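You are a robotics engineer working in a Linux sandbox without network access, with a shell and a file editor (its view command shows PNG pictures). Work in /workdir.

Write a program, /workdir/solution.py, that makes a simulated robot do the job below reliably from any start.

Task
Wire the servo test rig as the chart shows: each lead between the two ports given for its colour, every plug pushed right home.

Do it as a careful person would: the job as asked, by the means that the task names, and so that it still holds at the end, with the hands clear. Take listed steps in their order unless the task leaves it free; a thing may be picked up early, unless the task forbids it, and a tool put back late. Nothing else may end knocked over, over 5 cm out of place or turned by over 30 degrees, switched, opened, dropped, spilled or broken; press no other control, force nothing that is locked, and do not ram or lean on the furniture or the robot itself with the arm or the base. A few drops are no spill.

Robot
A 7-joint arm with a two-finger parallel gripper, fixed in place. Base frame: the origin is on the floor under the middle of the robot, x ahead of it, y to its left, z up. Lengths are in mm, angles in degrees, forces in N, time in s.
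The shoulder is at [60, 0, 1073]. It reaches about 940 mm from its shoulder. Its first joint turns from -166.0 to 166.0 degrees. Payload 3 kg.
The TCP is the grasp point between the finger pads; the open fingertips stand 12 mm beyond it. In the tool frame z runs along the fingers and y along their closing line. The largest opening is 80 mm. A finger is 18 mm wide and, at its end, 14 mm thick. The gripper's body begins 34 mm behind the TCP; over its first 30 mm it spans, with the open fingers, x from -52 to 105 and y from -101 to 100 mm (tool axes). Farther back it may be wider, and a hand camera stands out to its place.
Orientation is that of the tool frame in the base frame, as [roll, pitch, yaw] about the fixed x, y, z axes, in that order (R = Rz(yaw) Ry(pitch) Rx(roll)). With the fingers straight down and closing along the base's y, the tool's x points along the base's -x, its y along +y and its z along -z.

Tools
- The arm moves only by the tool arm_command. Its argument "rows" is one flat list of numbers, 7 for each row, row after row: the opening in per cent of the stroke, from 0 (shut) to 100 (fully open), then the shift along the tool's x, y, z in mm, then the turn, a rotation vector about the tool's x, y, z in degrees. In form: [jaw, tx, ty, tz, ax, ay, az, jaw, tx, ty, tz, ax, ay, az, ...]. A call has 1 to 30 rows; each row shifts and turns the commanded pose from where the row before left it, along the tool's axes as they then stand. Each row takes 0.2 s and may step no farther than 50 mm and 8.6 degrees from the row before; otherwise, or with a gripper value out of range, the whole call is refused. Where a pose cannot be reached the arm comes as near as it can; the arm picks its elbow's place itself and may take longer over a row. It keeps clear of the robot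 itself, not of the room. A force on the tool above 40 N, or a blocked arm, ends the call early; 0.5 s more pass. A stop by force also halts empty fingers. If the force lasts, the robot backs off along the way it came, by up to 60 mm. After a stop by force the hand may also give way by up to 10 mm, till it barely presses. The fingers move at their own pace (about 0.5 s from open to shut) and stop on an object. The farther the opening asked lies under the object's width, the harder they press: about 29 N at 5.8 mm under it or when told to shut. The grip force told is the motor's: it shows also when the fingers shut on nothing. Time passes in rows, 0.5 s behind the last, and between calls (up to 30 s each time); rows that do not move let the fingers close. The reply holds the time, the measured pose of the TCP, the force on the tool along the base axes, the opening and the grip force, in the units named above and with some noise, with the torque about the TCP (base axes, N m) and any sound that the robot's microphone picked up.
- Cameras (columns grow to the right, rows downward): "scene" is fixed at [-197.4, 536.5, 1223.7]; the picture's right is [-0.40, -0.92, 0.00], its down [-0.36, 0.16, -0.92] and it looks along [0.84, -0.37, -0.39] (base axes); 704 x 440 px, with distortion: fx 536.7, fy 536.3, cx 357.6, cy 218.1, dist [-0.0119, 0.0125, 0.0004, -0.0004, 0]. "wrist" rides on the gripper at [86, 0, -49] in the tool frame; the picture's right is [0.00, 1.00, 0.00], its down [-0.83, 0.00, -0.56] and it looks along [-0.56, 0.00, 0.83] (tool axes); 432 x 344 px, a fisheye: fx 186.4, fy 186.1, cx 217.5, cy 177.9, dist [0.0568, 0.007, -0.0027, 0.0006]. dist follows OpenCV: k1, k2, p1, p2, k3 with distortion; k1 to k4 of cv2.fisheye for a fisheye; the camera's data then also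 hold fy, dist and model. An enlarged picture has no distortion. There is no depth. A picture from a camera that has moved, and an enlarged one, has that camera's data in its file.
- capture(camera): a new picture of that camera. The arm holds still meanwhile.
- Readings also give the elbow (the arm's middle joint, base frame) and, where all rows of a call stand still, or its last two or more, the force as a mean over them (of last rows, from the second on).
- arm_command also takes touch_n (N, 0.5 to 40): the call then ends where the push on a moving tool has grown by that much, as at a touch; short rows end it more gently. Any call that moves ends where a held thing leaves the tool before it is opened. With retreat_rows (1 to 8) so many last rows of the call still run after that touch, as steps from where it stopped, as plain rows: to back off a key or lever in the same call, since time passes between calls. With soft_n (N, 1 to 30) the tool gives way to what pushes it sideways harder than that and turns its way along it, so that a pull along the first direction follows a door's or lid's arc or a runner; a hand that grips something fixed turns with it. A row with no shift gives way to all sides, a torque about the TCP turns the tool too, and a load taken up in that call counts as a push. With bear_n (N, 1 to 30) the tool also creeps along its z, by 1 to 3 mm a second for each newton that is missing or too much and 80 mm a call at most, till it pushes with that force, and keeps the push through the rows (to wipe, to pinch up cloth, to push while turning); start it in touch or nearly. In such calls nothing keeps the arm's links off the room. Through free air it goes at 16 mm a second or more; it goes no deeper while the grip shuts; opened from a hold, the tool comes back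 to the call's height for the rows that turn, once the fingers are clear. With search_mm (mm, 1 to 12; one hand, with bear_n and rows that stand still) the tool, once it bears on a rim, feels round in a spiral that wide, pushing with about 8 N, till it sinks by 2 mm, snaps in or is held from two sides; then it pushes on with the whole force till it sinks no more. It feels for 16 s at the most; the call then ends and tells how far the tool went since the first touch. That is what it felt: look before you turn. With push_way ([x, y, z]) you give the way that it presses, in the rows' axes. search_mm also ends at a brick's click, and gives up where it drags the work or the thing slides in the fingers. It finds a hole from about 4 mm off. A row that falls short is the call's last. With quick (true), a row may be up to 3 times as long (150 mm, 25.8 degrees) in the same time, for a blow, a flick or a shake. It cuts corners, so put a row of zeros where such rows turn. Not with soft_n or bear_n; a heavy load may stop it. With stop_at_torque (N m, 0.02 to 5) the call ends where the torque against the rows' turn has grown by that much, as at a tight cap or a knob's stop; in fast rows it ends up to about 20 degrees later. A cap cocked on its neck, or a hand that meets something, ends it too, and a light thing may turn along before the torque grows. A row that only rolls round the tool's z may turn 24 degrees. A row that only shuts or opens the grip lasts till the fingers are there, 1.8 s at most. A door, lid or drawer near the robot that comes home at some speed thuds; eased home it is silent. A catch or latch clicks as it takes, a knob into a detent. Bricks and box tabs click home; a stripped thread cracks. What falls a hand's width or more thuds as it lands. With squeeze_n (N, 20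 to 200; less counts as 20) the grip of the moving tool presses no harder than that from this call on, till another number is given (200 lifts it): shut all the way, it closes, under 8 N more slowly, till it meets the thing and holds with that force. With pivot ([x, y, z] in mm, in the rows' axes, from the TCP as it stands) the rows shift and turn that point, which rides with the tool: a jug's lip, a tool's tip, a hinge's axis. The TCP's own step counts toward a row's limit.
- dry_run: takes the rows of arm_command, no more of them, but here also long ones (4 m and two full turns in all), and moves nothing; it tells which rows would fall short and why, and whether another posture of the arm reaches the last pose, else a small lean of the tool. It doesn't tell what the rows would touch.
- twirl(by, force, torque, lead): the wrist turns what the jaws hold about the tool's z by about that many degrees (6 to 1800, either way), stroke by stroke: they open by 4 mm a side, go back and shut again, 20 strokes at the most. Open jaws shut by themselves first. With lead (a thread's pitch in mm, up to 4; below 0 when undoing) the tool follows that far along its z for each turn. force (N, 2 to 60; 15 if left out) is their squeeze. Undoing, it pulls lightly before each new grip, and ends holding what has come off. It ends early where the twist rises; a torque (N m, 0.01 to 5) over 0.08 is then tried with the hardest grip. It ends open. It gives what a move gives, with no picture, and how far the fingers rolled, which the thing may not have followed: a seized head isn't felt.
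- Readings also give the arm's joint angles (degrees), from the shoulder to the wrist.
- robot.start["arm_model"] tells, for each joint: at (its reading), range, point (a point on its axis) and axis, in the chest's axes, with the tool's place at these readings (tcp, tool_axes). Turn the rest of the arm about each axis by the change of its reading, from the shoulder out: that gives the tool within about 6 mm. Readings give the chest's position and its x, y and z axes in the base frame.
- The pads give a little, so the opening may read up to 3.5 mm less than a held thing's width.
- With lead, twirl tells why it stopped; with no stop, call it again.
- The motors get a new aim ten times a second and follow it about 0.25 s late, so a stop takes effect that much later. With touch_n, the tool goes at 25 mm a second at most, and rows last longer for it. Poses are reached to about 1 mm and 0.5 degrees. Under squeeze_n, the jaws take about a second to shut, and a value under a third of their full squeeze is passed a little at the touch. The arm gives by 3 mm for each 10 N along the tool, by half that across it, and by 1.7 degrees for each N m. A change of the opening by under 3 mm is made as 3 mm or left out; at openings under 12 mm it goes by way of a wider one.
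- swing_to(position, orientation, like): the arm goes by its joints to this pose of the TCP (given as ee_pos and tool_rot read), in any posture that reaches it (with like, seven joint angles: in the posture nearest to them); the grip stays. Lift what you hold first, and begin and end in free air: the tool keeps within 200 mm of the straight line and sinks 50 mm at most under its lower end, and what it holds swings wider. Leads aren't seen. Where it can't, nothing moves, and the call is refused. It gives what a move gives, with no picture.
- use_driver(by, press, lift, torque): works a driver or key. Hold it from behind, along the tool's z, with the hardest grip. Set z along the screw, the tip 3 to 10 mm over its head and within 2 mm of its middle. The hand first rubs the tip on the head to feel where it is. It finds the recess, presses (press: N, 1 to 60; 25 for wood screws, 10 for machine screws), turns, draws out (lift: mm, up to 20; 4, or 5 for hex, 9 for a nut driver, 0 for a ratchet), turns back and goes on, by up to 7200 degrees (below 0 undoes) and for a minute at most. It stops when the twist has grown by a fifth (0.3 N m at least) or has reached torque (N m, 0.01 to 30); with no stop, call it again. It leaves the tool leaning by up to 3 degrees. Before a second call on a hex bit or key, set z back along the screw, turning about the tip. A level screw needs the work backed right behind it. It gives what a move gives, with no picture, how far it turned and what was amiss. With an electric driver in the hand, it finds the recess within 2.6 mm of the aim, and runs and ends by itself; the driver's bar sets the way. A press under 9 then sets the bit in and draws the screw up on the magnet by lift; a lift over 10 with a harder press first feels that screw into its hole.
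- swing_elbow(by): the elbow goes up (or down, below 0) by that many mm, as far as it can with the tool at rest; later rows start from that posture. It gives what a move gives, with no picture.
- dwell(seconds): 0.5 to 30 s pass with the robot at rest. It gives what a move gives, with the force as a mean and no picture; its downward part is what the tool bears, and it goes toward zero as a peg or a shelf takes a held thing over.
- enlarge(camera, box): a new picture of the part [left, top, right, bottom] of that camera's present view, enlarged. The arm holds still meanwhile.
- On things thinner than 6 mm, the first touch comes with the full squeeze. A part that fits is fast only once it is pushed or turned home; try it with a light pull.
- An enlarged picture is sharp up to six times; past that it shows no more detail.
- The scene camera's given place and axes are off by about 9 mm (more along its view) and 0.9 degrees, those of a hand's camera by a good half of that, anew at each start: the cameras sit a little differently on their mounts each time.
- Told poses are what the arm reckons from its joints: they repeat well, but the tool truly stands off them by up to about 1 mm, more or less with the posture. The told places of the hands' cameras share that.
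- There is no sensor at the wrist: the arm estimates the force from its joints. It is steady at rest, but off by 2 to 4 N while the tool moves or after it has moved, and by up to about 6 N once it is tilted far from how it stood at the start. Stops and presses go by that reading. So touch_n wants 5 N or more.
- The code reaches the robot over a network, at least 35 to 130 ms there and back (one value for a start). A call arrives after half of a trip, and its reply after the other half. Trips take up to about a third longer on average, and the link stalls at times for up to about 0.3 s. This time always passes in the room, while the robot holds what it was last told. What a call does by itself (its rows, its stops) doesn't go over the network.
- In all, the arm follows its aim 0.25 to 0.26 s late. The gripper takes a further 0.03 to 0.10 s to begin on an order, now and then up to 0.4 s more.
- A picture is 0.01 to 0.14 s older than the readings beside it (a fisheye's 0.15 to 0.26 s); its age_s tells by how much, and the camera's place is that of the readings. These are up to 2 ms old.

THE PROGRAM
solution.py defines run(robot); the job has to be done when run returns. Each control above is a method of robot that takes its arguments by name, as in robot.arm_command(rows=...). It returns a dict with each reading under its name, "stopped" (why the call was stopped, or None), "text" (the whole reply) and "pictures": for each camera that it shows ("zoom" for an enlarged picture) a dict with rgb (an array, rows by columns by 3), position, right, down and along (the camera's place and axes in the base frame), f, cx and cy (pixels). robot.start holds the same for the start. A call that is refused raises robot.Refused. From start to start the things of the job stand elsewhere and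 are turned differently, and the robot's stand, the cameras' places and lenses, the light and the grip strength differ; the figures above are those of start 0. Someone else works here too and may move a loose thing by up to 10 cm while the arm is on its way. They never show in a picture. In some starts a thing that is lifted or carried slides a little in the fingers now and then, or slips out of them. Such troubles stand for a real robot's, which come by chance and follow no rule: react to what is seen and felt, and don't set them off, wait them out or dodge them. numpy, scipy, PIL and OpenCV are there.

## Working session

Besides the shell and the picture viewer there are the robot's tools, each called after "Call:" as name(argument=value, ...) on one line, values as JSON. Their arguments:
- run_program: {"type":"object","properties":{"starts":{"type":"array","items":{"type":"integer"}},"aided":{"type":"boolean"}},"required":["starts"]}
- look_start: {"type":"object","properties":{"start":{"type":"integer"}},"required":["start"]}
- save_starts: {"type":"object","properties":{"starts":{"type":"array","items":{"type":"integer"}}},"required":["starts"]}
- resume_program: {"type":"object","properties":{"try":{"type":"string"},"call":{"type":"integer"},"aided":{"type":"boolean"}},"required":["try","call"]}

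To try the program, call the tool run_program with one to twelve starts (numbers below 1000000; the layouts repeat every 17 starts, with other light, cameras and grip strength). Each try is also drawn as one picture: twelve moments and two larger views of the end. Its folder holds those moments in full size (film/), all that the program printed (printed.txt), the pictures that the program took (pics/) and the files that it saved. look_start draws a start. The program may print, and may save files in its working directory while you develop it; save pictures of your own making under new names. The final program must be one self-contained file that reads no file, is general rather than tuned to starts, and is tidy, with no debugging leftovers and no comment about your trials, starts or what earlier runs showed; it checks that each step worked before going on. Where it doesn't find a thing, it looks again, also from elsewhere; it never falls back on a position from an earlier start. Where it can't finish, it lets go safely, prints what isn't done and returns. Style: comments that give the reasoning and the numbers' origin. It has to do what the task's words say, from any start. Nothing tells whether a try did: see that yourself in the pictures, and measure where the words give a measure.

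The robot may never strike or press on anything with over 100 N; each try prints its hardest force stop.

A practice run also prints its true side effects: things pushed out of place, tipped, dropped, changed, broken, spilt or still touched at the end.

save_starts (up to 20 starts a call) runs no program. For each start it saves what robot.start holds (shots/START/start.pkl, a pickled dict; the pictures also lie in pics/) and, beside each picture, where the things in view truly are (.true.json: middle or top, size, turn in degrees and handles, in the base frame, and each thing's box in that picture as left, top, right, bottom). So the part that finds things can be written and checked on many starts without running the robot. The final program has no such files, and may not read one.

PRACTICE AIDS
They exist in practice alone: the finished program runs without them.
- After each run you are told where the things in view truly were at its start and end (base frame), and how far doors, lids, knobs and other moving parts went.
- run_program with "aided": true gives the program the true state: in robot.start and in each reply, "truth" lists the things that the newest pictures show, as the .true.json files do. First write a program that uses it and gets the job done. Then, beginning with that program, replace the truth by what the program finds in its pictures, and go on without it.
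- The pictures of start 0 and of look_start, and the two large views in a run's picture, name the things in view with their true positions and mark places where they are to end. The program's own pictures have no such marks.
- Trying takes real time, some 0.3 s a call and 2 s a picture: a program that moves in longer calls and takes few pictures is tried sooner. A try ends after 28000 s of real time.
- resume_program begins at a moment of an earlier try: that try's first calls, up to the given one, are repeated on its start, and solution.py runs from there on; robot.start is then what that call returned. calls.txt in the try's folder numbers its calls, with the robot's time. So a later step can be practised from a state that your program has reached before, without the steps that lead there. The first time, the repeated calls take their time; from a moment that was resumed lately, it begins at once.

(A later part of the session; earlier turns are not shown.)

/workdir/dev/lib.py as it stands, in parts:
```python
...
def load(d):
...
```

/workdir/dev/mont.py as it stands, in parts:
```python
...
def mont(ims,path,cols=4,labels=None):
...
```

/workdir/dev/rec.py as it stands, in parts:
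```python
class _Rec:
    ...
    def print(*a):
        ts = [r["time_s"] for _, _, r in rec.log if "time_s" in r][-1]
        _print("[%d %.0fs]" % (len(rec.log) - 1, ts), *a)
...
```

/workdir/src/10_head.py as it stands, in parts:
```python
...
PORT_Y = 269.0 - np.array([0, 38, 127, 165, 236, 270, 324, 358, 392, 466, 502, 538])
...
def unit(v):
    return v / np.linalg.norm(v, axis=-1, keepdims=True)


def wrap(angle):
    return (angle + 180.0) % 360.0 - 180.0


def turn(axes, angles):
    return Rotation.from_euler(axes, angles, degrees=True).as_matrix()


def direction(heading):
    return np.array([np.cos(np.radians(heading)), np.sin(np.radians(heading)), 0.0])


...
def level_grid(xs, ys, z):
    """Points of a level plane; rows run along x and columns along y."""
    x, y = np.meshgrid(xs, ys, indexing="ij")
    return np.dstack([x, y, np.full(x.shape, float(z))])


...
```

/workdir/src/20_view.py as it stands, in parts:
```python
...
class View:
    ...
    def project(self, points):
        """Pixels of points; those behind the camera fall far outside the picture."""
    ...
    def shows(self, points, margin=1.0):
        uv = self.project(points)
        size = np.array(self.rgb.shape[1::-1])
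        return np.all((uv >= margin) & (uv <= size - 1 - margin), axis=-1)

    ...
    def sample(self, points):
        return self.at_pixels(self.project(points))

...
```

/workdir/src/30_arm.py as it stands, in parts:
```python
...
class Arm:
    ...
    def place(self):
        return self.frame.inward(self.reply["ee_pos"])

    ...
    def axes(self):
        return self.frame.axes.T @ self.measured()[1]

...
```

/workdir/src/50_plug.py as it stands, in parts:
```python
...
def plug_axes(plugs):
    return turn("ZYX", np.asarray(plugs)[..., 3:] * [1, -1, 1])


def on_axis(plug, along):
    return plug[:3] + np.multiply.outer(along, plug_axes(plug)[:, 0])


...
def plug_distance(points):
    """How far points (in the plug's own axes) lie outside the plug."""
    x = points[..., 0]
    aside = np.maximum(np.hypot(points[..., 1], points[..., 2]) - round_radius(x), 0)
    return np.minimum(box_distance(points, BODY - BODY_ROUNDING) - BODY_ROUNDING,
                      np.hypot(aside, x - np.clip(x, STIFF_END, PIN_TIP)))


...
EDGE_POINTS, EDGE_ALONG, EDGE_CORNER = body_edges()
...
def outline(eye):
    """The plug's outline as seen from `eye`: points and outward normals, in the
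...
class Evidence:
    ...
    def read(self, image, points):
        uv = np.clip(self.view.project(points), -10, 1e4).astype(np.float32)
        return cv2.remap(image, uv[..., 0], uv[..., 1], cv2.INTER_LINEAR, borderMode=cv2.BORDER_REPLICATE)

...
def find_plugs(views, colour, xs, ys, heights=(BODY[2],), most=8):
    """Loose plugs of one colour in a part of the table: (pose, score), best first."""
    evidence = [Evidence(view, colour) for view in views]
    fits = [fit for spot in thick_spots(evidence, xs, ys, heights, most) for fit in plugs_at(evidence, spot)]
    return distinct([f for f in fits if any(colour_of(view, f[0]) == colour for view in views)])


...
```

```bash
cd /workdir && cat src/40_rig.py src/50_plug.py
```

```text
# --------------------------------------------------------------------- rig

def rig_from_lids(view, table_z):
    """The rig's frame, roughly, from the blue and the yellow lid side by side.
    `view` is in the base frame. Gives (seen share of the lids, frame) or None."""
    cell, white = 4.0, view.white()
    grid = level_grid(np.arange(-600, 1200, cell), np.arange(-1200, 1200, cell), table_z + BOX_TOP)
    blue = (colour_masks(view.sample(grid), white)["blue"] & view.shows(grid)).astype(np.uint8)
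    # Closing fills the lettering; opening wipes out leads and plugs.
    blue = cv2.morphologyEx(cv2.morphologyEx(blue, cv2.MORPH_CLOSE, disc(9)), cv2.MORPH_OPEN, disc(9))
    labels, count = ndimage.label(blue)
    lids = {colour: level_grid(np.linspace(-46, 46, 7), np.linspace(-half, half, 9) + y, 0).reshape(-1, 3)
            for colour, half, y in (("blue", 98, 0.0), ("yellow", 46, YELLOW_TOP[1] - BLUE_TOP[1]))}
    shifts = level_grid(np.arange(-48, 49, 6), np.arange(-48, 49, 6), 0).reshape(-1, 1, 3)
    found = []
    for patch in (grid[labels == i] for i in range(1, count + 1)):
        if not 6000 < len(patch) * cell ** 2 < 50000:
            continue
        middles = patch.mean(0) + shifts
        # The rig's face is turned toward the robot.
        for yaw in bearing(patch.mean(0)) + np.arange(-60, 61, 2):
            share = np.prod([colour_masks(view.sample(middles + lid @ turn("z", yaw).T), white)[colour].mean(1)
                             for colour, lid in lids.items()], axis=0)
            origin = middles[share.argmax(), 0] - turn("z", yaw) @ [*BLUE_TOP, BOX_TOP]
            found.append((share.max(), Frame(origin, wrap(yaw))))
    return max((f for f in found if f[0] > 0.15), key=lambda f: f[0], default=None)


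def match_socket_row(view):
    """Searches near the view's frame for the row of twelve coloured rings.
    Gives (rings matched, shift, yaw)."""
    cell, white = 1.5, view.white()
    xs, ys = np.arange(-45, 45, cell), np.arange(-375, 375, cell)
    middles = np.flatnonzero(np.abs(ys) < 60)
    beside = int(round(16 / cell))       # the pale panel between two rings
    best = (0.0, np.zeros(3), 0.0)
    for yaw in np.arange(-10, 10.1, 0.5):
        rgb = cv2.blur(view.sample(level_grid(xs, ys, PORT_Z) @ turn("z", yaw).T) / white, (7, 7))
        r, g, b = np.moveaxis(rgb, 2, 0)
        panel = np.minimum(np.roll(b, beside, 1), np.roll(b, -beside, 1)) + 1.0
        contrast = {"red": r - g, "yellow": g - b, "black": panel - rgb.max(2)}
        rings = {c: np.tanh(np.minimum(v, panel - b).clip(0) / panel / 0.25) for c, v in contrast.items()}
        score = sum(rings[c][:, middles + int(round(y / cell))] for c, y in zip(PORT_RINGS, PORT_Y))
        i, j = np.unravel_index(score.argmax(), score.shape)
        if score[i, j] > best[0]:
            best = (score[i, j], turn("z", yaw) @ [xs[i], ys[middles[j]], 0.0], yaw)
    return best


def ring_middle(view, port, reach):
    """The pixel at the middle of a socket's ring, looked for within `reach` mm
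    of where it should be; None unless most of a clean circle is seen."""
    middle = PORTS[port].copy()
    if not view.shows(middle + [[0, 11, 11], [0, -11, 11], [0, 11, -11], [0, -11, -11]]).all():
        return None
    # Red, yellow and black are all dark in the blue channel, and the panel is pale.
    cell = 0.5
    span = np.arange(-reach - 12, reach + 12.01, cell)
    patch = view.sample(middle + level_grid(span, span, 0)[..., [2, 0, 1]])[..., 2]
    span = np.arange(-12, 12.01, cell)
    template = (np.hypot(*np.meshgrid(span, span)) > RING_RADIUS).astype(np.float32)
    _, likeness, _, (j, i) = cv2.minMaxLoc(cv2.matchTemplate(patch.copy(), template, cv2.TM_CCOEFF_NORMED))
    if likeness < 0.6:
        return None
    middle[1:] += np.array([i, j]) * cell - reach
    angles = np.linspace(0, 2 * np.pi, 48, endpoint=False)
    spokes = np.c_[np.zeros(48), np.cos(angles), np.sin(angles)]
    radii = np.arange(RING_RADIUS - 2.5, RING_RADIUS + 2.5, 0.05)
    profile = view.sample(middle + radii[:, None] * spokes[:, None])[..., 2]
    edge = radii[ndimage.gaussian_filter1d(profile, 8, axis=1, order=1).argmax(1)]
    fit = least_squares(lambda c: c[0] + spokes[:, 1:] @ c[1:] - edge, [RING_RADIUS, 0, 0],
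                        loss="cauchy", f_scale=0.15)
    if np.mean(np.abs(fit.fun) < 0.45) < 0.75 or abs(fit.x[0] - RING_RADIUS) > 1.0:
        return None
    return view.project(middle + [0, *fit.x[1:]])


def ring_sightings(view, reach, ports=range(12)):
    seen = [(port, ring_middle(view, port, reach)) for port in ports]
    return [(port, uv) for port, uv in seen if uv is not None]


# Spread of the camera's mounting error after the data sheet (most along its
# view), and of the focal length.
MOUNT_SPREAD = np.array([4.0, 4.0, 8.0, 0.5, 0.5, 0.5, 0.4])


def adjust(sightings, frame, mount, table_z):
    """Fits the rig's frame and the camera's mount to the rings seen in several
    pictures. Gives both and the median miss in pixels."""
    def misses(x):
        moved = frame.moved(x[:3], x[3])
        return np.concatenate([(View(picture, moved, x[4:]).project(PORTS[[p for p, _ in rings]])
                                - [uv for _, uv in rings]).ravel() for picture, rings in sightings if rings])

    def cost(x):
        return np.r_[misses(x) / 0.5, x[4:] / MOUNT_SPREAD, (frame.origin[2] + x[2] - table_z) / 5.0]

    x = least_squares(cost, np.r_[np.zeros(4), mount], loss="soft_l1", f_scale=2.0).x
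    return frame.moved(x[:3], x[3]), x[4:], np.median(np.abs(misses(x)))


OVERVIEW = pose([-150, 0, 240], 0, 5)
# The camera's place, the heading, the tilt and the sockets looked at. The poses
# turn about two axes, which is what tells the camera's shift from the rig's.
CALIBRATION = (([-180, 100, 185], 35, 0, (0, 3)), ([-150, 235, 160], -25, -5, (0, 3)),
               ([-175, 50, 160], 0, 20, (2, 6)), ([-160, -165, 160], 25, 0, (6, 9)),
               ([-180, -115, 180], -35, 5, (8, 11)))


def find_rig(arm):
    """Sets the arm's working frame on the rig, to within a few millimetres."""
    table_z = arm.shoulder_in_base[2] - SHOULDER_HEIGHT
    views = [View(picture, Frame()) for picture in arm.robot.start["pictures"].values()]
    # If the first pictures do not show the rig, the hand looks round from high up.
    for azimuth in (0, 50, -50, 100, -100, None):
        guesses = [g for g in (rig_from_lids(v, table_z) for v in views) if g]
        for _, frame in sorted(guesses, key=lambda g: -g[0]):
            arm.frame = frame
            arm.go(pose([*OVERVIEW[:2], max(arm.hand[2], OVERVIEW[2])], *OVERVIEW[3:]), OVERVIEW,
                   gap=STROKE, settle=2)
            picture = arm.capture().picture
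            closer = rig_from_lids(View(picture, Frame()), table_z)
            frame = closer[1] if closer else frame
            matched, shift, yaw = match_socket_row(View(picture, frame))
            print("match", matched, shift, yaw)  # DEV
            if matched > 6.5:
                arm.frame = frame.moved(shift, yaw)
                return
        if azimuth is not None:
            arm.frame = Frame()
            arm.go(pose(arm.shoulder + 400 * direction(azimuth), azimuth), settle=2)
            views = [arm.capture("wrist"), arm.capture("scene")]
    raise GiveUp("the rig was not found")


def calibrate(arm):
    """Finds how the hand camera sits on its mount, and the rig exactly."""
    table_z, sightings = arm.frame.origin[2], []
    for rise in (0, 20):
        for camera, heading, tilt, ends in CALIBRATION:
            arm.go(arm.viewpoint(np.add(camera, [0, 0, rise]), heading, tilt), settle=3)
            view = arm.zoom(PORTS[list(ends)] + [[0, 25, 0], [0, -25, 0]])
            rings = ring_sightings(view, reach=12)
            print("rings", [p for p, _ in rings])  # DEV
            if len(rings) >= 2:
                sightings.append((view.picture, rings))
                arm.frame, arm.mount, miss = adjust(sightings, arm.frame, arm.mount, table_z)
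                print("cal", arm.frame.origin.round(1), round(arm.frame.yaw, 2), arm.mount.round(2), round(miss, 2))  # DEV
        if len(sightings) >= 4 and miss < 1.0:
            return
    raise GiveUp("the sockets could not be measured")


# ------------------------------------------------------------ seeing plugs

# A plug's pose is [x, y, z, heading, pitch, roll]: the middle of its square body
# and where its pin points. Its shape along that axis was measured in pictures.
BODY = np.array([14.8, 6.0, 6.0])        # half sizes
BODY_ROUNDING = 1.2
PIN_TIP, PIN_RADIUS = 32.3, 2.0
BOOT_END = -24.7
CABLE_RADIUS = 1.8
STIFF_END = -34.0                        # the cable leaves straight up to here


def plug_axes(plugs):
    return turn("ZYX", np.asarray(plugs)[..., 3:] * [1, -1, 1])


def on_axis(plug, along):
    return plug[:3] + np.multiply.outer(along, plug_axes(plug)[:, 0])


def round_radius(x):
    """The radius of the cable, the tapered boot and the pin along the plug."""
    return np.interp(x, [BOOT_END - 0.1, BOOT_END, -BODY[0], BODY[0], PIN_TIP - 4, PIN_TIP],
                     [CABLE_RADIUS, 2.8, 4.1, PIN_RADIUS, PIN_RADIUS, 0.7])


def box_distance(points, half):
    return np.linalg.norm(np.maximum(np.abs(points) - half, 0), axis=-1)


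def plug_distance(points):
    """How far points (in the plug's own axes) lie outside the plug."""
    x = points[..., 0]
    aside = np.maximum(np.hypot(points[..., 1], points[..., 2]) - round_radius(x), 0)
    return np.minimum(box_distance(points, BODY - BODY_ROUNDING) - BODY_ROUNDING,
                      np.hypot(aside, x - np.clip(x, STIFF_END, PIN_TIP)))


def body_edges():
    """Points along the twelve edges inside the body's rounding, with each edge's
    direction and the corner it faces."""
    rows = []
    for axis, count in enumerate((9, 7, 7)):
        along = np.eye(3)[axis]
        for signs in itertools.product((-1, 1), repeat=2):
            corner = np.insert(signs, axis, 0)
            rows += [((corner + t * along) * (BODY - BODY_ROUNDING), along, corner)
                     for t in np.linspace(-1, 1, count)]
    return np.moveaxis(np.array(rows), 1, 0)


EDGE_POINTS, EDGE_ALONG, EDGE_CORNER = body_edges()
ROUND_STATIONS = np.array([-16.0, -18.0, -20.0, -22.0, -24.0, -26.0, -29.0, -32.0])


def outline(eye):
    """The plug's outline as seen from `eye`: points and outward normals, in the
    plug's axes. The pin is left out, because it mirrors what is around it."""
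    normals = unit(np.cross(EDGE_ALONG, eye - EDGE_POINTS))
    normals *= np.sign((normals * EDGE_CORNER).sum(1, keepdims=True))
    rim = (normals * EDGE_CORNER).min(1) >= 0
    side = unit(np.cross([1.0, 0, 0], eye))
    sides = np.repeat([side, -side], len(ROUND_STATIONS), axis=0)
    x = np.tile(ROUND_STATIONS, 2)[:, None]
    points = np.r_[(EDGE_POINTS + BODY_ROUNDING * normals)[rim], x * [1, 0, 0] + round_radius(x) * sides]
    normals = np.r_[normals[rim], sides]
    beside = points + 0.6 * normals
    rays = beside[:, None] + np.arange(-36, 37, 2.0)[:, None] * unit(beside - eye)[:, None]
    free = plug_distance(rays).min(1) > 0.1
    return points[free], normals[free]


def plastic_image(view, colour):
    """A picture that is high on one kind of plastic, scaled so that a step of 1
    is a weak but clear edge."""
    rgb = (view.rgb / view.white()).astype(np.float32)
    if colour == "white":
        # Only its shadow sets white plastic off from the table: by 5 to 30 per cent.
        return np.log(rgb.min(2) + 12) / 0.05
    if colour == "black":
        return -np.log(rgb.max(2) + 1.5 * np.ptp(rgb, axis=2) + 40) / 0.13
    hue = cv2.cvtColor(cv2.GaussianBlur(rgb, (0, 0), 0.8) / 255, cv2.COLOR_RGB2HSV)[..., 0]
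    middle, spread, _ = HUES[colour]
    gate = np.clip(2.5 - 1.5 * np.abs(wrap(hue - middle)) / spread, 0, 1)
    return gate * np.ptp(rgb, axis=2) / (cv2.blur(rgb.max(2), (61, 61)) + 10) / 0.09


class Evidence:
    """What one picture says about plugs of one colour."""

    def __init__(self, view, colour, hides=None):
        self.view, self.colour = view, colour
        self.image = plastic_image(view, colour).astype(np.float32)
        self.hides = hides               # tells which points the fingers cover
        self.blurred = {}

    def read(self, image, points):
        uv = np.clip(self.view.project(points), -10, 1e4).astype(np.float32)
        return cv2.remap(image, uv[..., 0], uv[..., 1], cv2.INTER_LINEAR, borderMode=cv2.BORDER_REPLICATE)

    def score(self, plugs, width):
        """For each of several like poses, how well (0 to 1) its outline lies on
        edges `width` mm wide with the plastic inside."""
        axes = plug_axes(plugs)
        eye = (self.view.place - plugs[0, :3]) @ axes[0]
        points, normals = outline(eye)
        if self.hides:
            seen = ~self.hides(plugs[0, :3] + points @ axes[0].T)
            points, normals = points[seen], normals[seen]
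        if len(points) < 6:
            return np.zeros(len(plugs))
        scale = self.view.focal[0] / np.linalg.norm(eye)
        pixels = max(round(2 * width * scale), 2) / 2
        if pixels not in self.blurred:
            self.blurred[pixels] = cv2.GaussianBlur(self.image, (0, 0), 0.7 * pixels)
        step = normals * pixels / scale
        inside, outside = (self.read(self.blurred[pixels], plugs[:, None, :3] + p @ axes.transpose(0, 2, 1))
                           for p in (points - step, points + step))
        rise = inside - outside
        if self.hides and self.colour in ("black", "white"):
            # Between the fingers, what lies behind may be lighter or darker.
            rise = np.maximum(rise, -0.5 * rise)
        return np.maximum(rise / (np.abs(rise) + 1), -0.2).mean(1)


def fit_plug(evidence, plug, spread, widths, doubt):
    """Refines a pose by the cross-entropy method, from wide edges to sharp ones.
    `spread` holds the ways it may vary, one to a row; `doubt` prices odd poses."""
    random = np.random.default_rng(0)
    mean, cov = np.zeros(len(spread)), np.eye(len(spread))
    for width in widths:
        tries = mean + random.standard_normal((40 * len(spread), len(spread))) @ np.linalg.cholesky(cov).T
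        tries[0] = mean
        plugs = plug + tries @ spread
        merit = np.mean([e.score(plugs, width) for e in evidence], axis=0) - doubt(plugs)
        best = tries[np.argsort(-merit)[:len(tries) // 8]]
        cov = 0.25 * cov + 0.75 * (best - mean).T @ (best - mean) / len(best)
        mean = best.mean(0)
    plug = plug + mean @ spread
    return plug, float(np.mean([e.score(plug[None], widths[-1]) for e in evidence]) - doubt(plug[None])[0])


def lying_doubt(plugs):
    """A loose plug mostly lies flat, and never in the table."""
    lowest = plugs[:, 2] - np.abs(plug_axes(plugs)[:, 2]) @ BODY
    return (0.03 * np.maximum(-1.5 - lowest, 0) + 0.008 * np.log1p((plugs[:, 4:] / 5) ** 2).sum(1)
            + 0.004 * np.log1p((lowest / 3) ** 2))


def thick_spots(evidence, xs, ys, heights, most):
    """Places where all pictures show a patch of the plastic as thick as a plug's body."""
    layers = []
    for z in heights:
        grid, maps = level_grid(xs, ys, z), []
        for e in evidence:
            flat = cv2.GaussianBlur(e.read(e.image, grid), (0, 0), 0.7)
            # A disc of 8 fits into the body but not the cable; one of 29 not even into two bodies.
            thick = cv2.morphologyEx(flat, cv2.MORPH_OPEN, disc(8))
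            ground = cv2.morphologyEx(thick, cv2.MORPH_OPEN, disc(29))
            maps.append((thick - ground) * e.view.shows(grid, 3))
        off_rig = (grid[..., 0] < -4) | (np.abs(grid[..., 1]) > RIG_HALF_LENGTH + 4)
        layers.append(cv2.GaussianBlur(np.min(maps, axis=0) * off_rig, (0, 0), 5.0))
    strength, level = np.max(layers, axis=0), np.argmax(layers, axis=0)
    peaks = np.argwhere((strength == ndimage.maximum_filter(strength, 13)) & (strength > 0.15))
    peaks = sorted(peaks, key=lambda p: -strength[tuple(p)])[:most]
    return [np.array([xs[i], ys[j], heights[level[i, j]]]) for i, j in peaks]


def plugs_at(evidence, spot):
    """The few best plug poses round a spot, with their scores."""
    stereo = len(evidence) > 1
    shifts = np.array(sorted(itertools.product(np.arange(-10, 11, 2.5), np.arange(-8, 9, 2.0), [0]),
                             key=np.linalg.norm))
    rough = []
    for heading in range(-180, 180, 12):
        plugs = np.c_[spot + shifts @ turn("z", heading).T, np.tile([heading, 0, 0], (len(shifts), 1))]
        merit = np.mean([e.score(plugs, 1.6) for e in evidence], axis=0)
        rough.append((merit.max(), plugs[merit.argmax()]))
    rough.sort(key=lambda r: -r[0])
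    spread = np.diag([2.0, 2.0, 3.0, 6.0, 7.0, 10.0])[slice(6) if stereo else [0, 1, 3]]
    widths = (1.6, 1.6, 1.6, 1.0, 1.0, 0.7, 0.7, 0.5, 0.5) if stereo else (1.6, 1.6, 1.0, 1.0)
    return [fit_plug(evidence, plug, spread, widths, lying_doubt)
            for merit, plug in rough[:3] if merit > max(0.25, 0.8 * rough[0][0])]


def colour_of(view, plug):
    """The colour of the plastic where the plug's body should be."""
    inner = level_grid(np.linspace(-11, 11, 9), [-3, 0, 3], 0) @ plug_axes(plug).T + plug[:3]
    rgb, white = np.median(view.sample(inner), axis=(0, 1), keepdims=True), view.white()
    for name, mask in colour_masks(rgb, white).items():
        if mask.all():
            return name
    around = view.sample(level_grid(np.arange(-40, 41, 5), np.arange(-40, 41, 5), 0) + plug[:3])
    return "black" if rgb.mean() < 0.6 * np.median(around.mean(2)) else "white"


def find_plugs(views, colour, xs, ys, heights=(BODY[2],), most=8):
    """Loose plugs of one colour in a part of the table: (pose, score), best first."""
    evidence = [Evidence(view, colour) for view in views]
    fits = [fit for spot in thick_spots(evidence, xs, ys, heights, most) for fit in plugs_at(evidence, spot)]
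    return distinct([f for f in fits if any(colour_of(view, f[0]) == colour for view in views)])


def distinct(fits):
    """Drops each fit that overlaps a better one."""
    kept, along = [], np.linspace(-12, 12, 7)
    for plug, score in sorted(fits, key=lambda f: -f[1]):
        if all(np.linalg.norm(on_axis(plug, along)[:, None] - on_axis(other, along), axis=2).min() > 9
               for other, _ in kept):
            kept.append((plug, score))
    return kept
```

```bash
cd /workdir && cat dev/rec.py dev/lib.py dev/mont.py dev/e2.py dev/t3.py
```

```text
class _Rec:
    def __init__(s, robot):
        s._r = robot; s.start = robot.start; s.Refused = robot.Refused; s.log = [("start", {}, robot.start)]
    def __getattr__(s, name):
        f = getattr(s._r, name)
        def call(**kw):
            r = f(**kw); s.log.append((name, kw, r)); return r
        return call
_run = run
_print = print
def run(robot):
    import pickle, time, zlib
    global print
    rec = _Rec(robot); t = time.time()
    def print(*a):
        ts = [r["time_s"] for _, _, r in rec.log if "time_s" in r][-1]
        _print("[%d %.0fs]" % (len(rec.log) - 1, ts), *a)
    np.set_printoptions(precision=1, suppress=True, linewidth=200)
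    try:
        _run(rec)
    finally:
        pickle.dump(rec.log, open("log.pkl", "wb"))
        _print("real %.0f s, cpu %.0f s, pictures %d" % (time.time() - t, time.process_time(), sum(len(r["pictures"]) for _, _, r in rec.log)))
        _print("." * 1900)
import glob,pickle,time,sys,os
sys.path.insert(0,'/workdir/dev'); from mont import mont
for _f in sorted(glob.glob('/workdir/src/*.py')): exec(compile(open(_f).read(),_f,'exec'))
np.set_printoptions(precision=1,suppress=True,linewidth=170)
def load(d):
    log=pickle.load(open(d+'/log.pkl','rb')); o,y,m=pickle.load(open(d+'/cal.pkl','rb')); fr=Frame(o,y); out=[]
    for i,(n,kw,r) in enumerate(log):
        if n in('enlarge','capture'):
            v=View(list(r['pictures'].values())[0],fr,m if kw['camera']=='wrist' else NO_MOUNT_ERROR); v.i=i; v.cam=kw['camera']
            v.truth=[(t['name'].split()[0],fr.inward(t['centre']),wrap(t['yaw']+90-fr.yaw),t['tilt']) for t in r.get('truth',[]) if 'plug' in t['name']]
            v.state=st; out.append(v)
        elif 'ee_pos' in r: st=r
    return fr,m,out
import cv2,numpy as np,sys,glob
def mont(ims,path,cols=4,labels=None):
    h=max(i.shape[0] for i in ims);w=max(i.shape[1] for i in ims)
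    rows=(len(ims)+cols-1)//cols
    M=np.zeros((rows*h,min(cols,len(ims))*w,3),np.uint8)
    for i,im in enumerate(ims):
        if im.ndim==2: im=np.dstack([im]*3)
        y=(i//cols)*h;x=(i%cols)*w; M[y:y+im.shape[0],x:x+im.shape[1]]=im
        if labels: cv2.putText(M,str(labels[i]),(x+3,y+14),0,0.5,(255,0,255),1)
    cv2.imwrite(path,M)
if __name__=='__main__':
    fs=sys.argv[2:]; mont([cv2.imread(f) for f in fs],'/workdir/v/a.png',int(sys.argv[1]),[f.split('/')[-1][:-4] for f in fs])
def run(robot):
    arm=Arm(robot); find_rig(arm); calibrate(arm)
    tr={}
    def truth():
        for t in robot.log[-1][2]['truth']:
            if 'plug' in t['name']: tr[tuple(t['centre'])]=t
    for y in (-270,0,270):
        arm.go(arm.viewpoint([-260,y*.9,330],0,-12),settle=2)
        arm.zoom([[-380,y,0],[0,y,0],[-190,y-200,0],[-190,y+200,0]]); truth()
    arm.go(arm.viewpoint([-170,0,330],0,28),settle=2)
    arm.zoom([[190,230,200],[190,0,200]]); arm.zoom([[190,-230,200],[190,0,200]])
    ts=sorted(tr.values(),key=lambda t:-arm.frame.inward(t['centre'])[1])
    k=int(arm.frame.origin[0]*10)%6
    sel=[ts[k]]+[t for t in ts if 'black' in t['name']][:1]+[t for t in ts if 'white' in t['name']]
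    for t in sel:
        c=arm.frame.inward(t['centre']); h=wrap(t['yaw']+90-arm.frame.yaw); c=c-4.5*direction(h)
        sq=np.array([[1,0,0],[-1,0,0],[0,1,0],[0,-1,0]])
        arm.go(arm.viewpoint(c+[-10,0,150],0,0),settle=2); arm.zoom(c+55*sq)
        if c[0]<-60: arm.go(pose(c+[-10,0,85],h,5),settle=2,gap=24); arm.zoom(c+40*sq)
    arm.go(pose([-120,0,150],0,0),settle=2,gap=24)
    sc=View(robot.start['pictures']['scene'],arm.frame)
    b=bearing(sc.place-arm.place); h=min((wrap(b+90),wrap(b-90)),key=abs)
    arm.go(pose([-120,0,200],h,0),settle=2); uv=sc.project(arm.place+[0,0,40])
    try: robot.enlarge(camera='scene',box=[int(uv[0]-100),max(0,int(uv[1]-62)),int(uv[0]+100),int(uv[1]+62)])
    except robot.Refused: pass
    import pickle; pickle.dump((arm.frame.origin,arm.frame.yaw,arm.mount),open('cal.pkl','wb'))
import sys; sys.path.insert(0,'/workdir/dev')
from lib import *
from multiprocessing import Pool
def one(d):
    cv2.setNumThreads(1)
    fr,m,vs=load(d); out=[]
    tr={(c,tuple(p.round())):(c,p-4.2*direction(h),h) for v in vs for c,p,h,t in v.truth}.values()
    t0=time.time()
    for c in COLOURS:
        f=distinct([x for v,y in zip(vs[6:9],(-270,0,270)) for x in find_plugs([v],c,np.arange(-380,20.),np.arange(y-190,y+190.))])
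        T=[t for t in tr if t[0]==c]; hit=0
        for p,s in f:
            e=[(np.linalg.norm(p[:2]-t[1][:2]),abs(wrap(p[3]-t[2]))) for t in T]
            ok=e and min(e)[0]<6; hit+=bool(ok)
            out.append((d[-7:],c,'T' if ok else ('?' if len(T)<2 else 'F'),s,min(e) if e else None,p))
        if hit<len(T): print('MISS',d,c,[t[1] for t in T],f[:3])
    print(round(time.time()-t0,1),end=' ')
    return out
R=sum(Pool(2).map(one,sorted(glob.glob('/workdir/runs/005_*'))),[])
print()
for c in COLOURS:
    t=[r for r in R if r[1]==c and r[2]=='T']; f=sorted([r for r in R if r[1]==c and r[2]=='F'],key=lambda r:-r[3])
    print(c,len(t),'true',np.sort([r[3] for r in t])[:4].round(2).tolist(),'err',np.max([r[4] for r in t],0) if t else 0,'false',[(r[0],round(r[3],2),r[5][:2].round().tolist()) for r in f[:4]])
```

```bash
cd /workdir && cat > dev/t4.py <<'E'
import sys; sys.path.insert(0,'/workdir/dev')
from lib import *
ims=[];lab=[]
for d in sorted(glob.glob('/workdir/runs/005_*')):
    fr,m,vs=load(d)
    ims.append(vs[7].rgb[...,::-1]); lab.append(d[-7:])
mont(ims[:6],'/workdir/v/a.png',3,lab[:6])
E
python3 dev/t4.py
```

```text
(no output)
```

View /workdir/v/a.png

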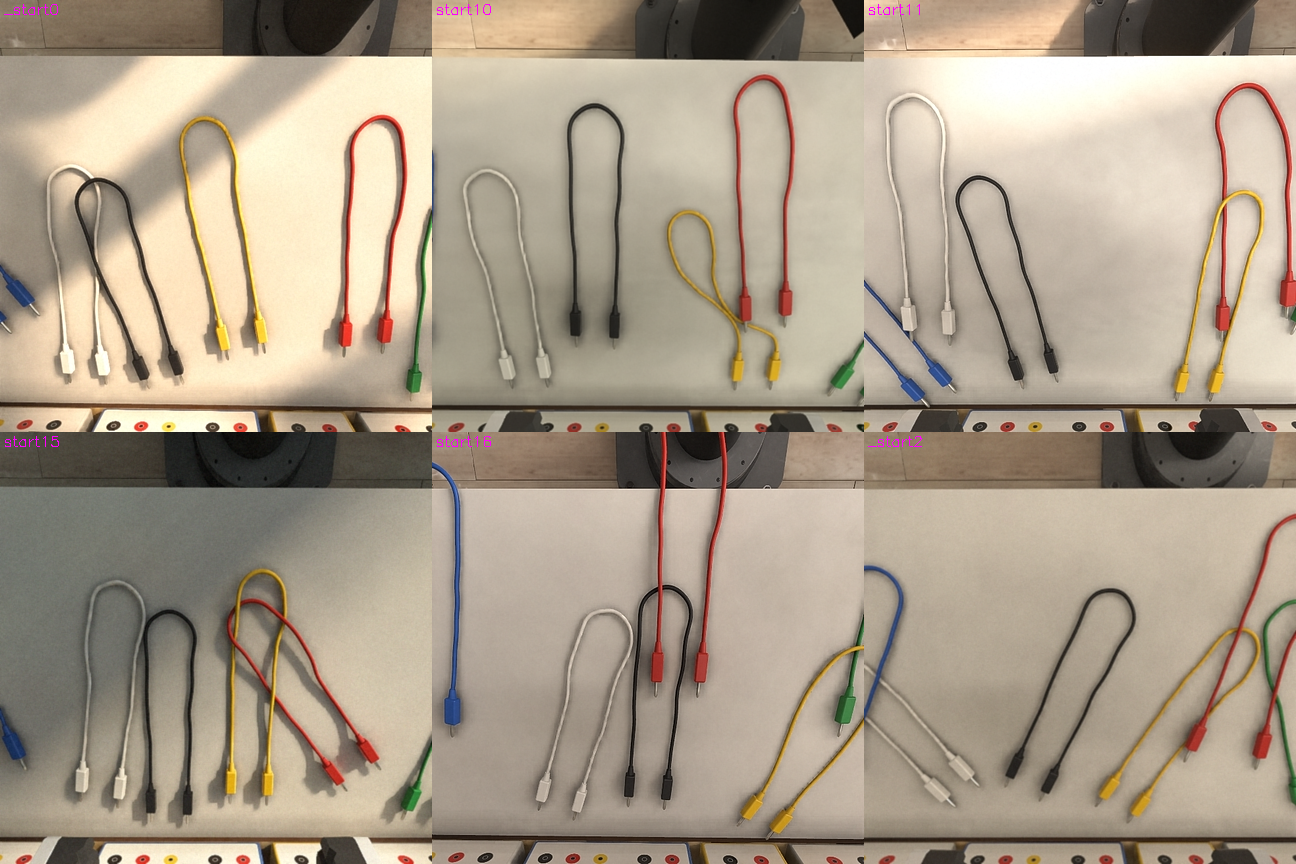

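```bash
cd /workdir && cat > dev/t4.py <<'E'
import sys; sys.path.insert(0,'/workdir/dev')
from lib import *
ims=[];lab=[]
for d in sorted(glob.glob('/workdir/runs/005_*')):
    fr,m,vs=load(d)
    tr={(c,tuple(p.round())):(c,p-4.2*direction(h),h) for v in vs for c,p,h,t in v.truth}.values()
    for c,p,h in tr:
        if c!='white': continue
        v=vs[6] if p[1]<-135 else vs[7]
        g=level_grid(np.arange(45,-55,-.6),np.arange(40,-40,-.6),0)@turn('z',h).T+p
        im=v.sample(g); ims.append(im[...,::-1].astype(np.uint8)); lab.append(d[-2:])
        top=np.median(v.sample(level_grid(np.linspace(-10,10,9),[-3,0,3],6)@turn('z',h).T+p),axis=(0,1))
        tab=np.median(im,axis=(0,1))
        print(d[-7:],top,tab,np.round(100*(top/tab-1)))
mont(ims,'/workdir/v/a.png',8,lab)
E
python3 dev/t4.py
```

```text
_start0 [254.6 254.6 235.9] [253.5 232.9 195.2] [ 0.  9. 21.]
_start0 [254.5 252.9 218.8] [247.1 218.  183.3] [ 3. 16. 19.]
start10 [183.  177.4 157.8] [149.9 143.3 124.9] [22. 24. 26.]
start10 [187.  180.9 161. ] [157.2 150.5 131.6] [19. 20. 22.]
start11 [253.5 239.8 221. ] [219.2 205.9 188.9] [16. 16. 17.]
start11 [243.5 228.3 210.2] [199.8 186.4 171.7] [22. 22. 22.]
start15 [205.6 192.2 168.5] [160.8 150.5 131. ] [28. 28. 29.]
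start15 [181.8 171.7 153.1] [141.6 133.9 118.4] [28. 28. 29.]
start16 [185.8 172.9 158.2] [154.2 142.  128.7] [20. 22. 23.]
start16 [184.7 171.9 157.6] [156.7 144.3 131.2] [18. 19. 20.]
_start2 [205.6 191.1 170.8] [179.9 166.7 147.6] [14. 15. 16.]
_start2 [201.  187.5 166.7] [173.2 160.2 141.7] [16. 17. 18.]
start23 [231.3 231.1 220.8] [201.6 200.5 190.1] [15. 15. 16.]
start23 [222.1 222.9 212.1] [190.3 189.2 179.3] [17. 18. 18.]
start25 [174.3 165.9 152.2] [143.1 135.7 122.9] [22. 22. 24.]
start25 [196.9 186.6 169.8] [142.8 135.2 121.9] [38. 38. 39.]
start29 [227.5 233.4 217.7] [191.1 195.  179.2] [19. 20. 21.]
start29 [203.6 210.  195.3] [158.2 162.7 152.2] [29. 29. 28.]
_start4 [189.3 182.6 169.5] [164.4 158.6 143.6] [15. 15. 18.]
_start4 [213.8 207.4 191.9] [178.1 172.2 158.5] [20. 20. 21.]
_start5 [182.7 172.5 149.8] [149.3 140.4 119.8] [22. 23. 25.]
_start5 [163.3 154.5 133.8] [122.2 114.   96.7] [34. 36. 38.]
_start7 [189.7 174.2 156.9] [150.3 136.9 121.5] [26. 27. 29.]
_start7 [184.6 168.4 151.3] [144.2 130.8 115.8] [28. 29. 31.]
```

View /workdir/v/a.png

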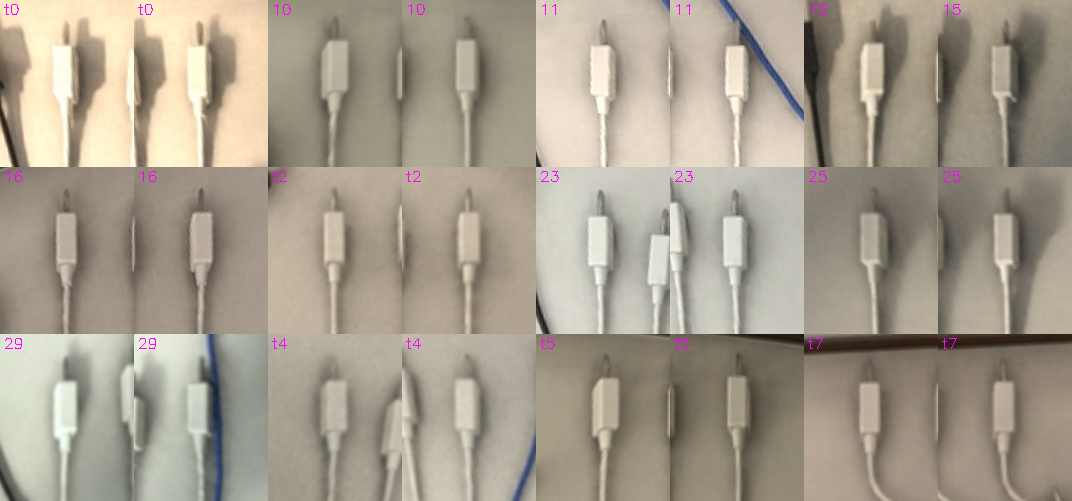

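```bash
cd /workdir && python3 - <<'E'
import re
p='src/50_plug.py'; s=open(p).read()
s=s.replace('''def outline(eye):
    """The plug's outline as seen from `eye`: points and outward normals, in the
    plug's axes. The pin is left out, because it mirrors what is around it."""
    normals = unit(np.cross(EDGE_ALONG, eye - EDGE_POINTS))
    normals *= np.sign((normals * EDGE_CORNER).sum(1, keepdims=True))
    rim = (normals * EDGE_CORNER).min(1) >= 0
''','''def outline(eye, top_only=False):
    """The plug's outline as seen from `eye`: points and outward normals, in the
    plug's axes. The pin is left out, because it mirrors what is around it.
    With `top_only`, the body counts by its upper face alone."""
    normals = unit(np.cross(EDGE_ALONG, eye - EDGE_POINTS))
    normals *= np.sign((normals * EDGE_CORNER * [1, 1, not top_only]).sum(1, keepdims=True))
    rim = EDGE_CORNER[:, 2] > 0 if top_only else (normals * EDGE_CORNER).min(1) >= 0
''')
s=s.replace('''    free = plug_distance(rays).min(1) > 0.1
''','''    free = (plug_distance(rays).min(1) > 0.1) | (top_only & (np.arange(len(points)) < rim.sum()))
''')
s=s.replace('''        # Only its shadow sets white plastic off from the table: by 5 to 30 per cent.
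        return np.log(rgb.min(2) + 12) / 0.05
''','''        # From above, white plastic is 15 to 30 per cent brighter than the table
        # round it. Blue is the channel that saturates last in the sun.
        blue = view.rgb[..., 2]
        shrink = min(0.3 * view.place[2] / view.focal[0], 1.0)       # to some 3 mm a pixel
        table = cv2.medianBlur(cv2.resize(blue, None, fx=shrink, fy=shrink, interpolation=cv2.INTER_AREA), 21)
        rise = np.log((blue + 12.0) / (cv2.resize(table, blue.shape[::-1]) + 12.0)) / 0.04
        return np.where(rise > 0, rise, 0.4 * np.tanh(rise))
''')
s=s.replace("points, normals = outline(eye)","points, normals = outline(eye, top_only=self.colour == \"white\")")
open(p,'w').write(s)
E
sed -i 's/^    for c in COLOURS:/    for c in (sys.argv[1:] or COLOURS):/' dev/t3.py; python3 dev/t3.py white
```

```text
1.4 1.3 1.4 1.3 1.4 1.5 1.4 1.3 1.5 1.4 1.5 1.5 
red 0 true [] err 0 false []
yellow 0 true [] err 0 false []
green 0 true [] err 0 false []
blue 0 true [] err 0 false []
black 0 true [] err 0 false []
white 24 true [0.69, 0.7, 0.7, 0.7] err [3.4 2.4] false [('_start0', 0.7, [-74.0, -470.0]), ('start15', 0.65, [4.0, 438.0]), ('start25', 0.64, [-158.0, 387.0]), ('start10', 0.63, [-367.0, 105.0])]
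```

```bash
cd /workdir && cat > dev/t5.py <<'E'
import sys; sys.path.insert(0,'/workdir/dev')
from lib import *
from multiprocessing import Pool
def draw(v,p,c,top=False):
    im=np.ascontiguousarray(v.rgb[...,::-1]); ax=plug_axes(p)
    pts,_=outline((v.place-p[:3])@ax,top)
    for u in v.project(np.r_[p[:3]+pts@ax.T,on_axis(p,[PIN_TIP])]): cv2.circle(im,tuple(np.round(u).astype(int).tolist()),1,(255,0,255),-1)
    return im
def one(d):
    cv2.setNumThreads(1)
    fr,m,vs=load(d); out=[]
    tr=list({(c,tuple(p.round())):(c,p-4.2*direction(h),h,t) for v in vs for c,p,h,t in v.truth}.values())
    cl=[v for v in vs[11:] if v.cam=='wrist']; i=0
    while i<len(cl):
        t=min(tr,key=lambda t:np.linalg.norm(t[1][:2]-cl[i].place[:2]-[10,0]))
        g=[cl[i]]; i+=1
        if t[1][0]<-60: g.append(cl[i]); i+=1
        t0=time.time()
        f=find_plugs(g,t[0],t[1][0]+np.arange(-35,36.),t[1][1]+np.arange(-35,36.),(6,11,16,22) if len(g)>1 else (6,),3)
        if not f: print('MISS',d,t); continue
        p,s=min(f,key=lambda x:np.linalg.norm(x[0][:2]-t[1][:2]))
        print(d[-7:],t[0],len(g),'err',(p[:3]-t[1])@turn('z',t[2]),round(wrap(p[3]-t[2]),1),'pr',p[4:],'true tilt',t[3],'z',t[1][2].round(1),'s %.2f'%s,[round(x[1],2) for x in f],'%.1fs'%(time.time()-t0))
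        out+=[draw(v,p,t[0],t[0]=='white')[66:366,66:366] for v in g]
    return out
R=Pool(2).map(one,sorted(glob.glob('/workdir/runs/005_*')))
mont(R[0][:6]+R[4][:6],'/workdir/v/a.png',4)
E
python3 dev/t5.py | sort -k2,2
```

```text
_start0 black 2 err [ 1.3  1.  -1. ] -0.0 pr [-0.5 -2.2] true tilt 90 z 6.3 s 0.73 [0.73, 0.5, 0.47, 0.45, 0.27] 0.7s
_start2 black 2 err [ 0.1  0.  -0.1] -0.4 pr [-0.2  0.6] true tilt 90 z 5.6 s 0.72 [0.72, 0.36] 0.3s
_start4 black 1 err [0.5 0.5 0.4] -0.5 pr [0. 0.] true tilt 90 z 5.6 s 0.79 [0.79, 0.62] 0.2s
_start5 black 2 err [ 1.5 -0.5 -0.1] 0.5 pr [-0.1  0.4] true tilt 90 z 5.5 s 0.73 [0.73] 0.2s
_start7 black 2 err [ 0.1  0.8 -2. ] 0.2 pr [ 0.5 -1.2] true tilt 90 z 7.9 s 0.71 [0.71, 0.41] 0.5s
start10 black 2 err [2.7 1.9 0.2] -0.3 pr [-0.  -0.2] true tilt 90 z 4.8 s 0.74 [0.74, 0.47, 0.23] 0.4s
start11 black 2 err [ 2.2 -0.4 -1.4] 0.3 pr [-0.1  1.9] true tilt 90 z 6.3 s 0.59 [0.59, 0.42] 0.3s
start15 black 1 err [ 2.1  0.3 -0.3] -0.5 pr [0. 0.] true tilt 90 z 6.3 s 0.80 [0.8, 0.62, 0.49] 0.2s
start16 black 2 err [ 0.2  0.8 -0.1] -0.3 pr [0.2 1.2] true tilt 90 z 5.8 s 0.73 [0.73, 0.44] 0.5s
start23 black 2 err [1.3 0.6 0.4] 0.3 pr [ 0.5 -1. ] true tilt 90 z 5.2 s 0.77 [0.77, 0.51, 0.23] 0.4s
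start25 black 1 err [ 1. -2. -1.] 0.0 pr [0. 0.] true tilt 90 z 7.0 s 0.79 [0.79] 0.2s
start29 black 2 err [ 1.1 -1.5 -0.6] 0.8 pr [-0.1 -0.6] true tilt 90 z 6.0 s 0.75 [0.75, 0.39, 0.38] 0.5s
_start5 green 1 err [ 0.8 -1.3  0.5] -0.6 pr [0. 0.] true tilt 90 z 5.5 s 0.80 [0.8, 0.76] 0.1s
start15 green 2 err [ 2.4  0.4 -1.2] -0.0 pr [-0.7 -0.6] true tilt 90 z 6.3 s 0.75 [0.75] 0.2s
start16 green 2 err [0.3 0.7 0.5] 0.3 pr [-1.3  0.6] true tilt 90 z 5.8 s 0.78 [0.78, 0.52] 0.4s
_start7 red 2 err [-0.5  0.2 -1.5] -0.0 pr [-0.7  0.9] true tilt 90 z 7.9 s 0.84 [0.84, 0.53, 0.36] 0.4s
start23 red 1 err [0.2 1.5 0.8] 0.5 pr [0. 0.] true tilt 90 z 5.2 s 0.86 [0.86] 0.1s
_start0 white 2 err [ 0.3  1.6 -0.9] 0.8 pr [ 0.5 -0.4] true tilt 90 z 6.3 s 0.54 [0.54, 0.21, 0.2] 0.5s
_start0 white 2 err [ 0.4  1.4 -0.6] 0.5 pr [-1.7 -0.3] true tilt 90 z 6.3 s 0.55 [0.55, 0.25, 0.22, 0.2] 0.6s
_start2 white 2 err [ 1.2  1.2 -0.2] 0.3 pr [-2.1 -1.1] true tilt 90 z 5.6 s 0.62 [0.62, 0.17] 0.3s
_start2 white 2 err [ 1.6  1.5 -0.2] -0.1 pr [-2.3 -1.1] true tilt 90 z 5.6 s 0.58 [0.58] 0.3s
_start4 white 2 err [ 0.7  1.6 -0.2] 0.1 pr [-0.7  0.3] true tilt 90 z 5.6 s 0.61 [0.61, 0.38] 0.5s
_start4 white 2 err [0.4 1.1 0.3] 0.2 pr [-0.9 -0.2] true tilt 90 z 5.6 s 0.68 [0.68, 0.22, 0.17] 0.4s
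_start5 white 1 err [0.6 0.2 0.5] -1.1 pr [0. 0.] true tilt 90 z 5.5 s 0.74 [0.8, 0.74, 0.49] 0.2s
_start5 white 1 err [0.8 0.4 0.5] -0.8 pr [0. 0.] true tilt 90 z 5.5 s 0.79 [0.79] 0.1s
_start7 white 1 err [ 0.   0.8 -1.9] -0.1 pr [0. 0.] true tilt 90 z 7.9 s 0.74 [0.74, 0.31] 0.1s
_start7 white 1 err [-0.7  0.8 -1.9] -0.3 pr [0. 0.] true tilt 90 z 7.9 s 0.73 [0.73, 0.35, 0.28] 0.2s
start10 white 2 err [2.6 2.4 1.5] -0.5 pr [-1.4  0.6] true tilt 90 z 4.8 s 0.67 [0.67, 0.2, 0.17, 0.16] 0.5s
start10 white 2 err [2.7 2.4 0.4] -0.7 pr [-1.3  0.5] true tilt 90 z 4.8 s 0.59 [0.59] 0.2s
start11 white 2 err [ 1.2  0.  -0.9] -0.2 pr [-1.1  0.4] true tilt 90 z 6.3 s 0.59 [0.59] 0.4s
start11 white 2 err [ 1.4 -0.1 -1.5] -0.3 pr [-0.5  0.1] true tilt 90 z 6.3 s 0.70 [0.7, 0.22, 0.17] 0.6s
start15 white 2 err [ 1.4  1.8 -1.2] 0.3 pr [-0.7  0.6] true tilt 90 z 6.3 s 0.61 [0.61] 0.3s
start15 white 2 err [ 1.8  0.9 -0.6] 0.3 pr [-0.2  0.8] true tilt 90 z 6.3 s 0.60 [0.6, 0.31, 0.24] 0.6s
start16 white 2 err [-0.5  0.7  0.7] 0.8 pr [-2.  -1.1] true tilt 90 z 5.8 s 0.60 [0.6, 0.2, 0.18] 0.6s
start16 white 2 err [-0.7  0.7  1.1] -0.3 pr [-2.2  0.5] true tilt 90 z 5.8 s 0.67 [0.67, 0.17] 0.5s
start23 white 2 err [-0.6  1.   1. ] 0.3 pr [-1.6  0.3] true tilt 90 z 5.2 s 0.54 [0.54, 0.26] 0.4s
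start23 white 2 err [-11.9 -34.7   1.3] -4.6 pr [ -2.3 -10.3] true tilt 90 z 5.2 s 0.47 [0.47] 0.3s
start25 white 2 err [ 0.8 -0.4 -1.8] 0.3 pr [-0.1 -3.9] true tilt 90 z 7.0 s 0.62 [0.62, 0.22, 0.18] 0.5s
start25 white 2 err [ 0.9 -1.1 -1.8] 0.4 pr [ 0.3 -1.9] true tilt 90 z 7.0 s 0.59 [0.59] 0.3s
start29 white 2 err [ 1.1 -0.5 -1. ] 0.3 pr [-0.  -0.5] true tilt 90 z 6.0 s 0.65 [0.65, 0.22, 0.21] 0.5s
start29 white 2 err [ 1.3 -0.8 -1.3] 0.7 pr [ 0.2 -0. ] true tilt 90 z 6.0 s 0.57 [0.57, 0.21] 0.4s
_start0 yellow 2 err [ 2.3  0.2 -1.5] 0.2 pr [ 0.1 -0.2] true tilt 90 z 6.3 s 0.62 [0.62, 0.37] 0.4s
_start2 yellow 2 err [ 0.1 -0.2  0.4] 0.5 pr [-0.5  0.3] true tilt 90 z 5.6 s 0.87 [0.87, 0.45] 0.5s
_start4 yellow 2 err [-0.   1.3  0.2] 0.2 pr [-0.6  0.6] true tilt 90 z 5.6 s 0.87 [0.87, 0.84] 0.3s
start10 yellow 2 err [2.6 2.5 0.7] -0.0 pr [-0.4  0. ] true tilt 90 z 4.8 s 0.86 [0.86] 0.2s
start11 yellow 1 err [ 0.2 -0.5 -0.3] -0.3 pr [0. 0.] true tilt 90 z 6.3 s 0.88 [0.88, 0.87] 0.2s
start25 yellow 2 err [ 1.2 -1.2 -1.1] 0.3 pr [-0.6 -0. ] true tilt 90 z 7.0 s 0.85 [0.85, 0.6] 0.4s
start29 yellow 2 err [ 1.  -1.9 -0.4] 0.1 pr [-0.7  0.3] true tilt 90 z 6.0 s 0.80 [0.8, 0.43, 0.21] 0.5s
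```

View /workdir/v/a.png

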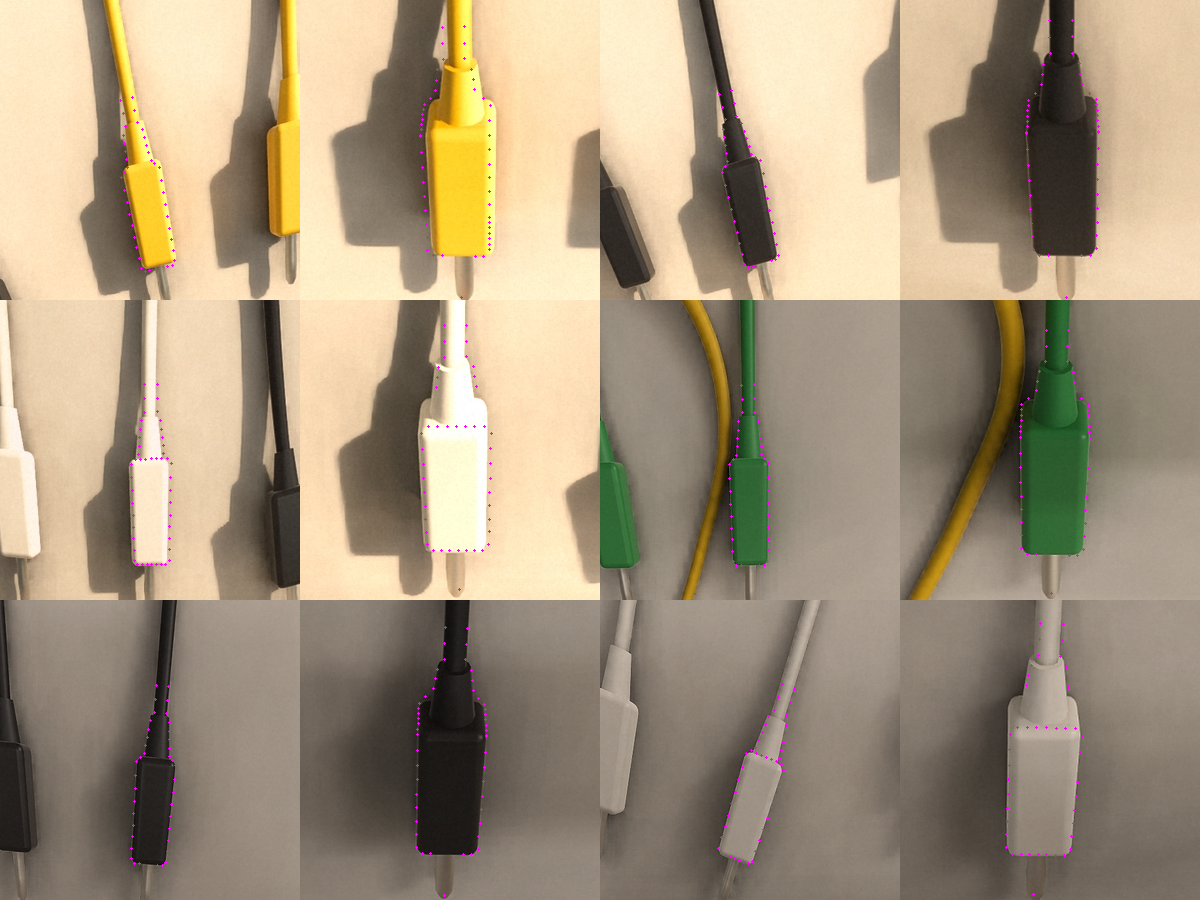

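```bash
cd /workdir && cat > dev/t6.py <<'E'
import sys; sys.path.insert(0,'/workdir/dev')
from lib import *
ims=[];lab=[]
for d in sorted(glob.glob('/workdir/runs/005_*'))[:12:2]:
    fr,m,vs=load(d)
    down=np.array([-np.sin(np.radians(32)),0,-np.cos(np.radians(32))])
    g=np.array([205,0,228])+np.arange(-25,70,.7)[:,None,None]*down+np.arange(280,-280,-.7)[None,:,None]*np.array([0,1,0])
    a,b=vs[9],vs[10]
    im=np.where((g[...,1:2]>0),a.sample(g)*a.shows(g)[...,None],b.sample(g)*b.shows(g)[...,None]).astype(np.uint8)[...,::-1].copy()
    for y in PORT_Y*.917: cv2.circle(im,(int((280-y)/.7),int(25/.7)),1,(255,0,255),-1)
    ims.append(im); lab.append(d[-7:])
mont(ims,'/workdir/v/a.png',1,lab)
E
python3 dev/t6.py
```

```text
(no output)
```

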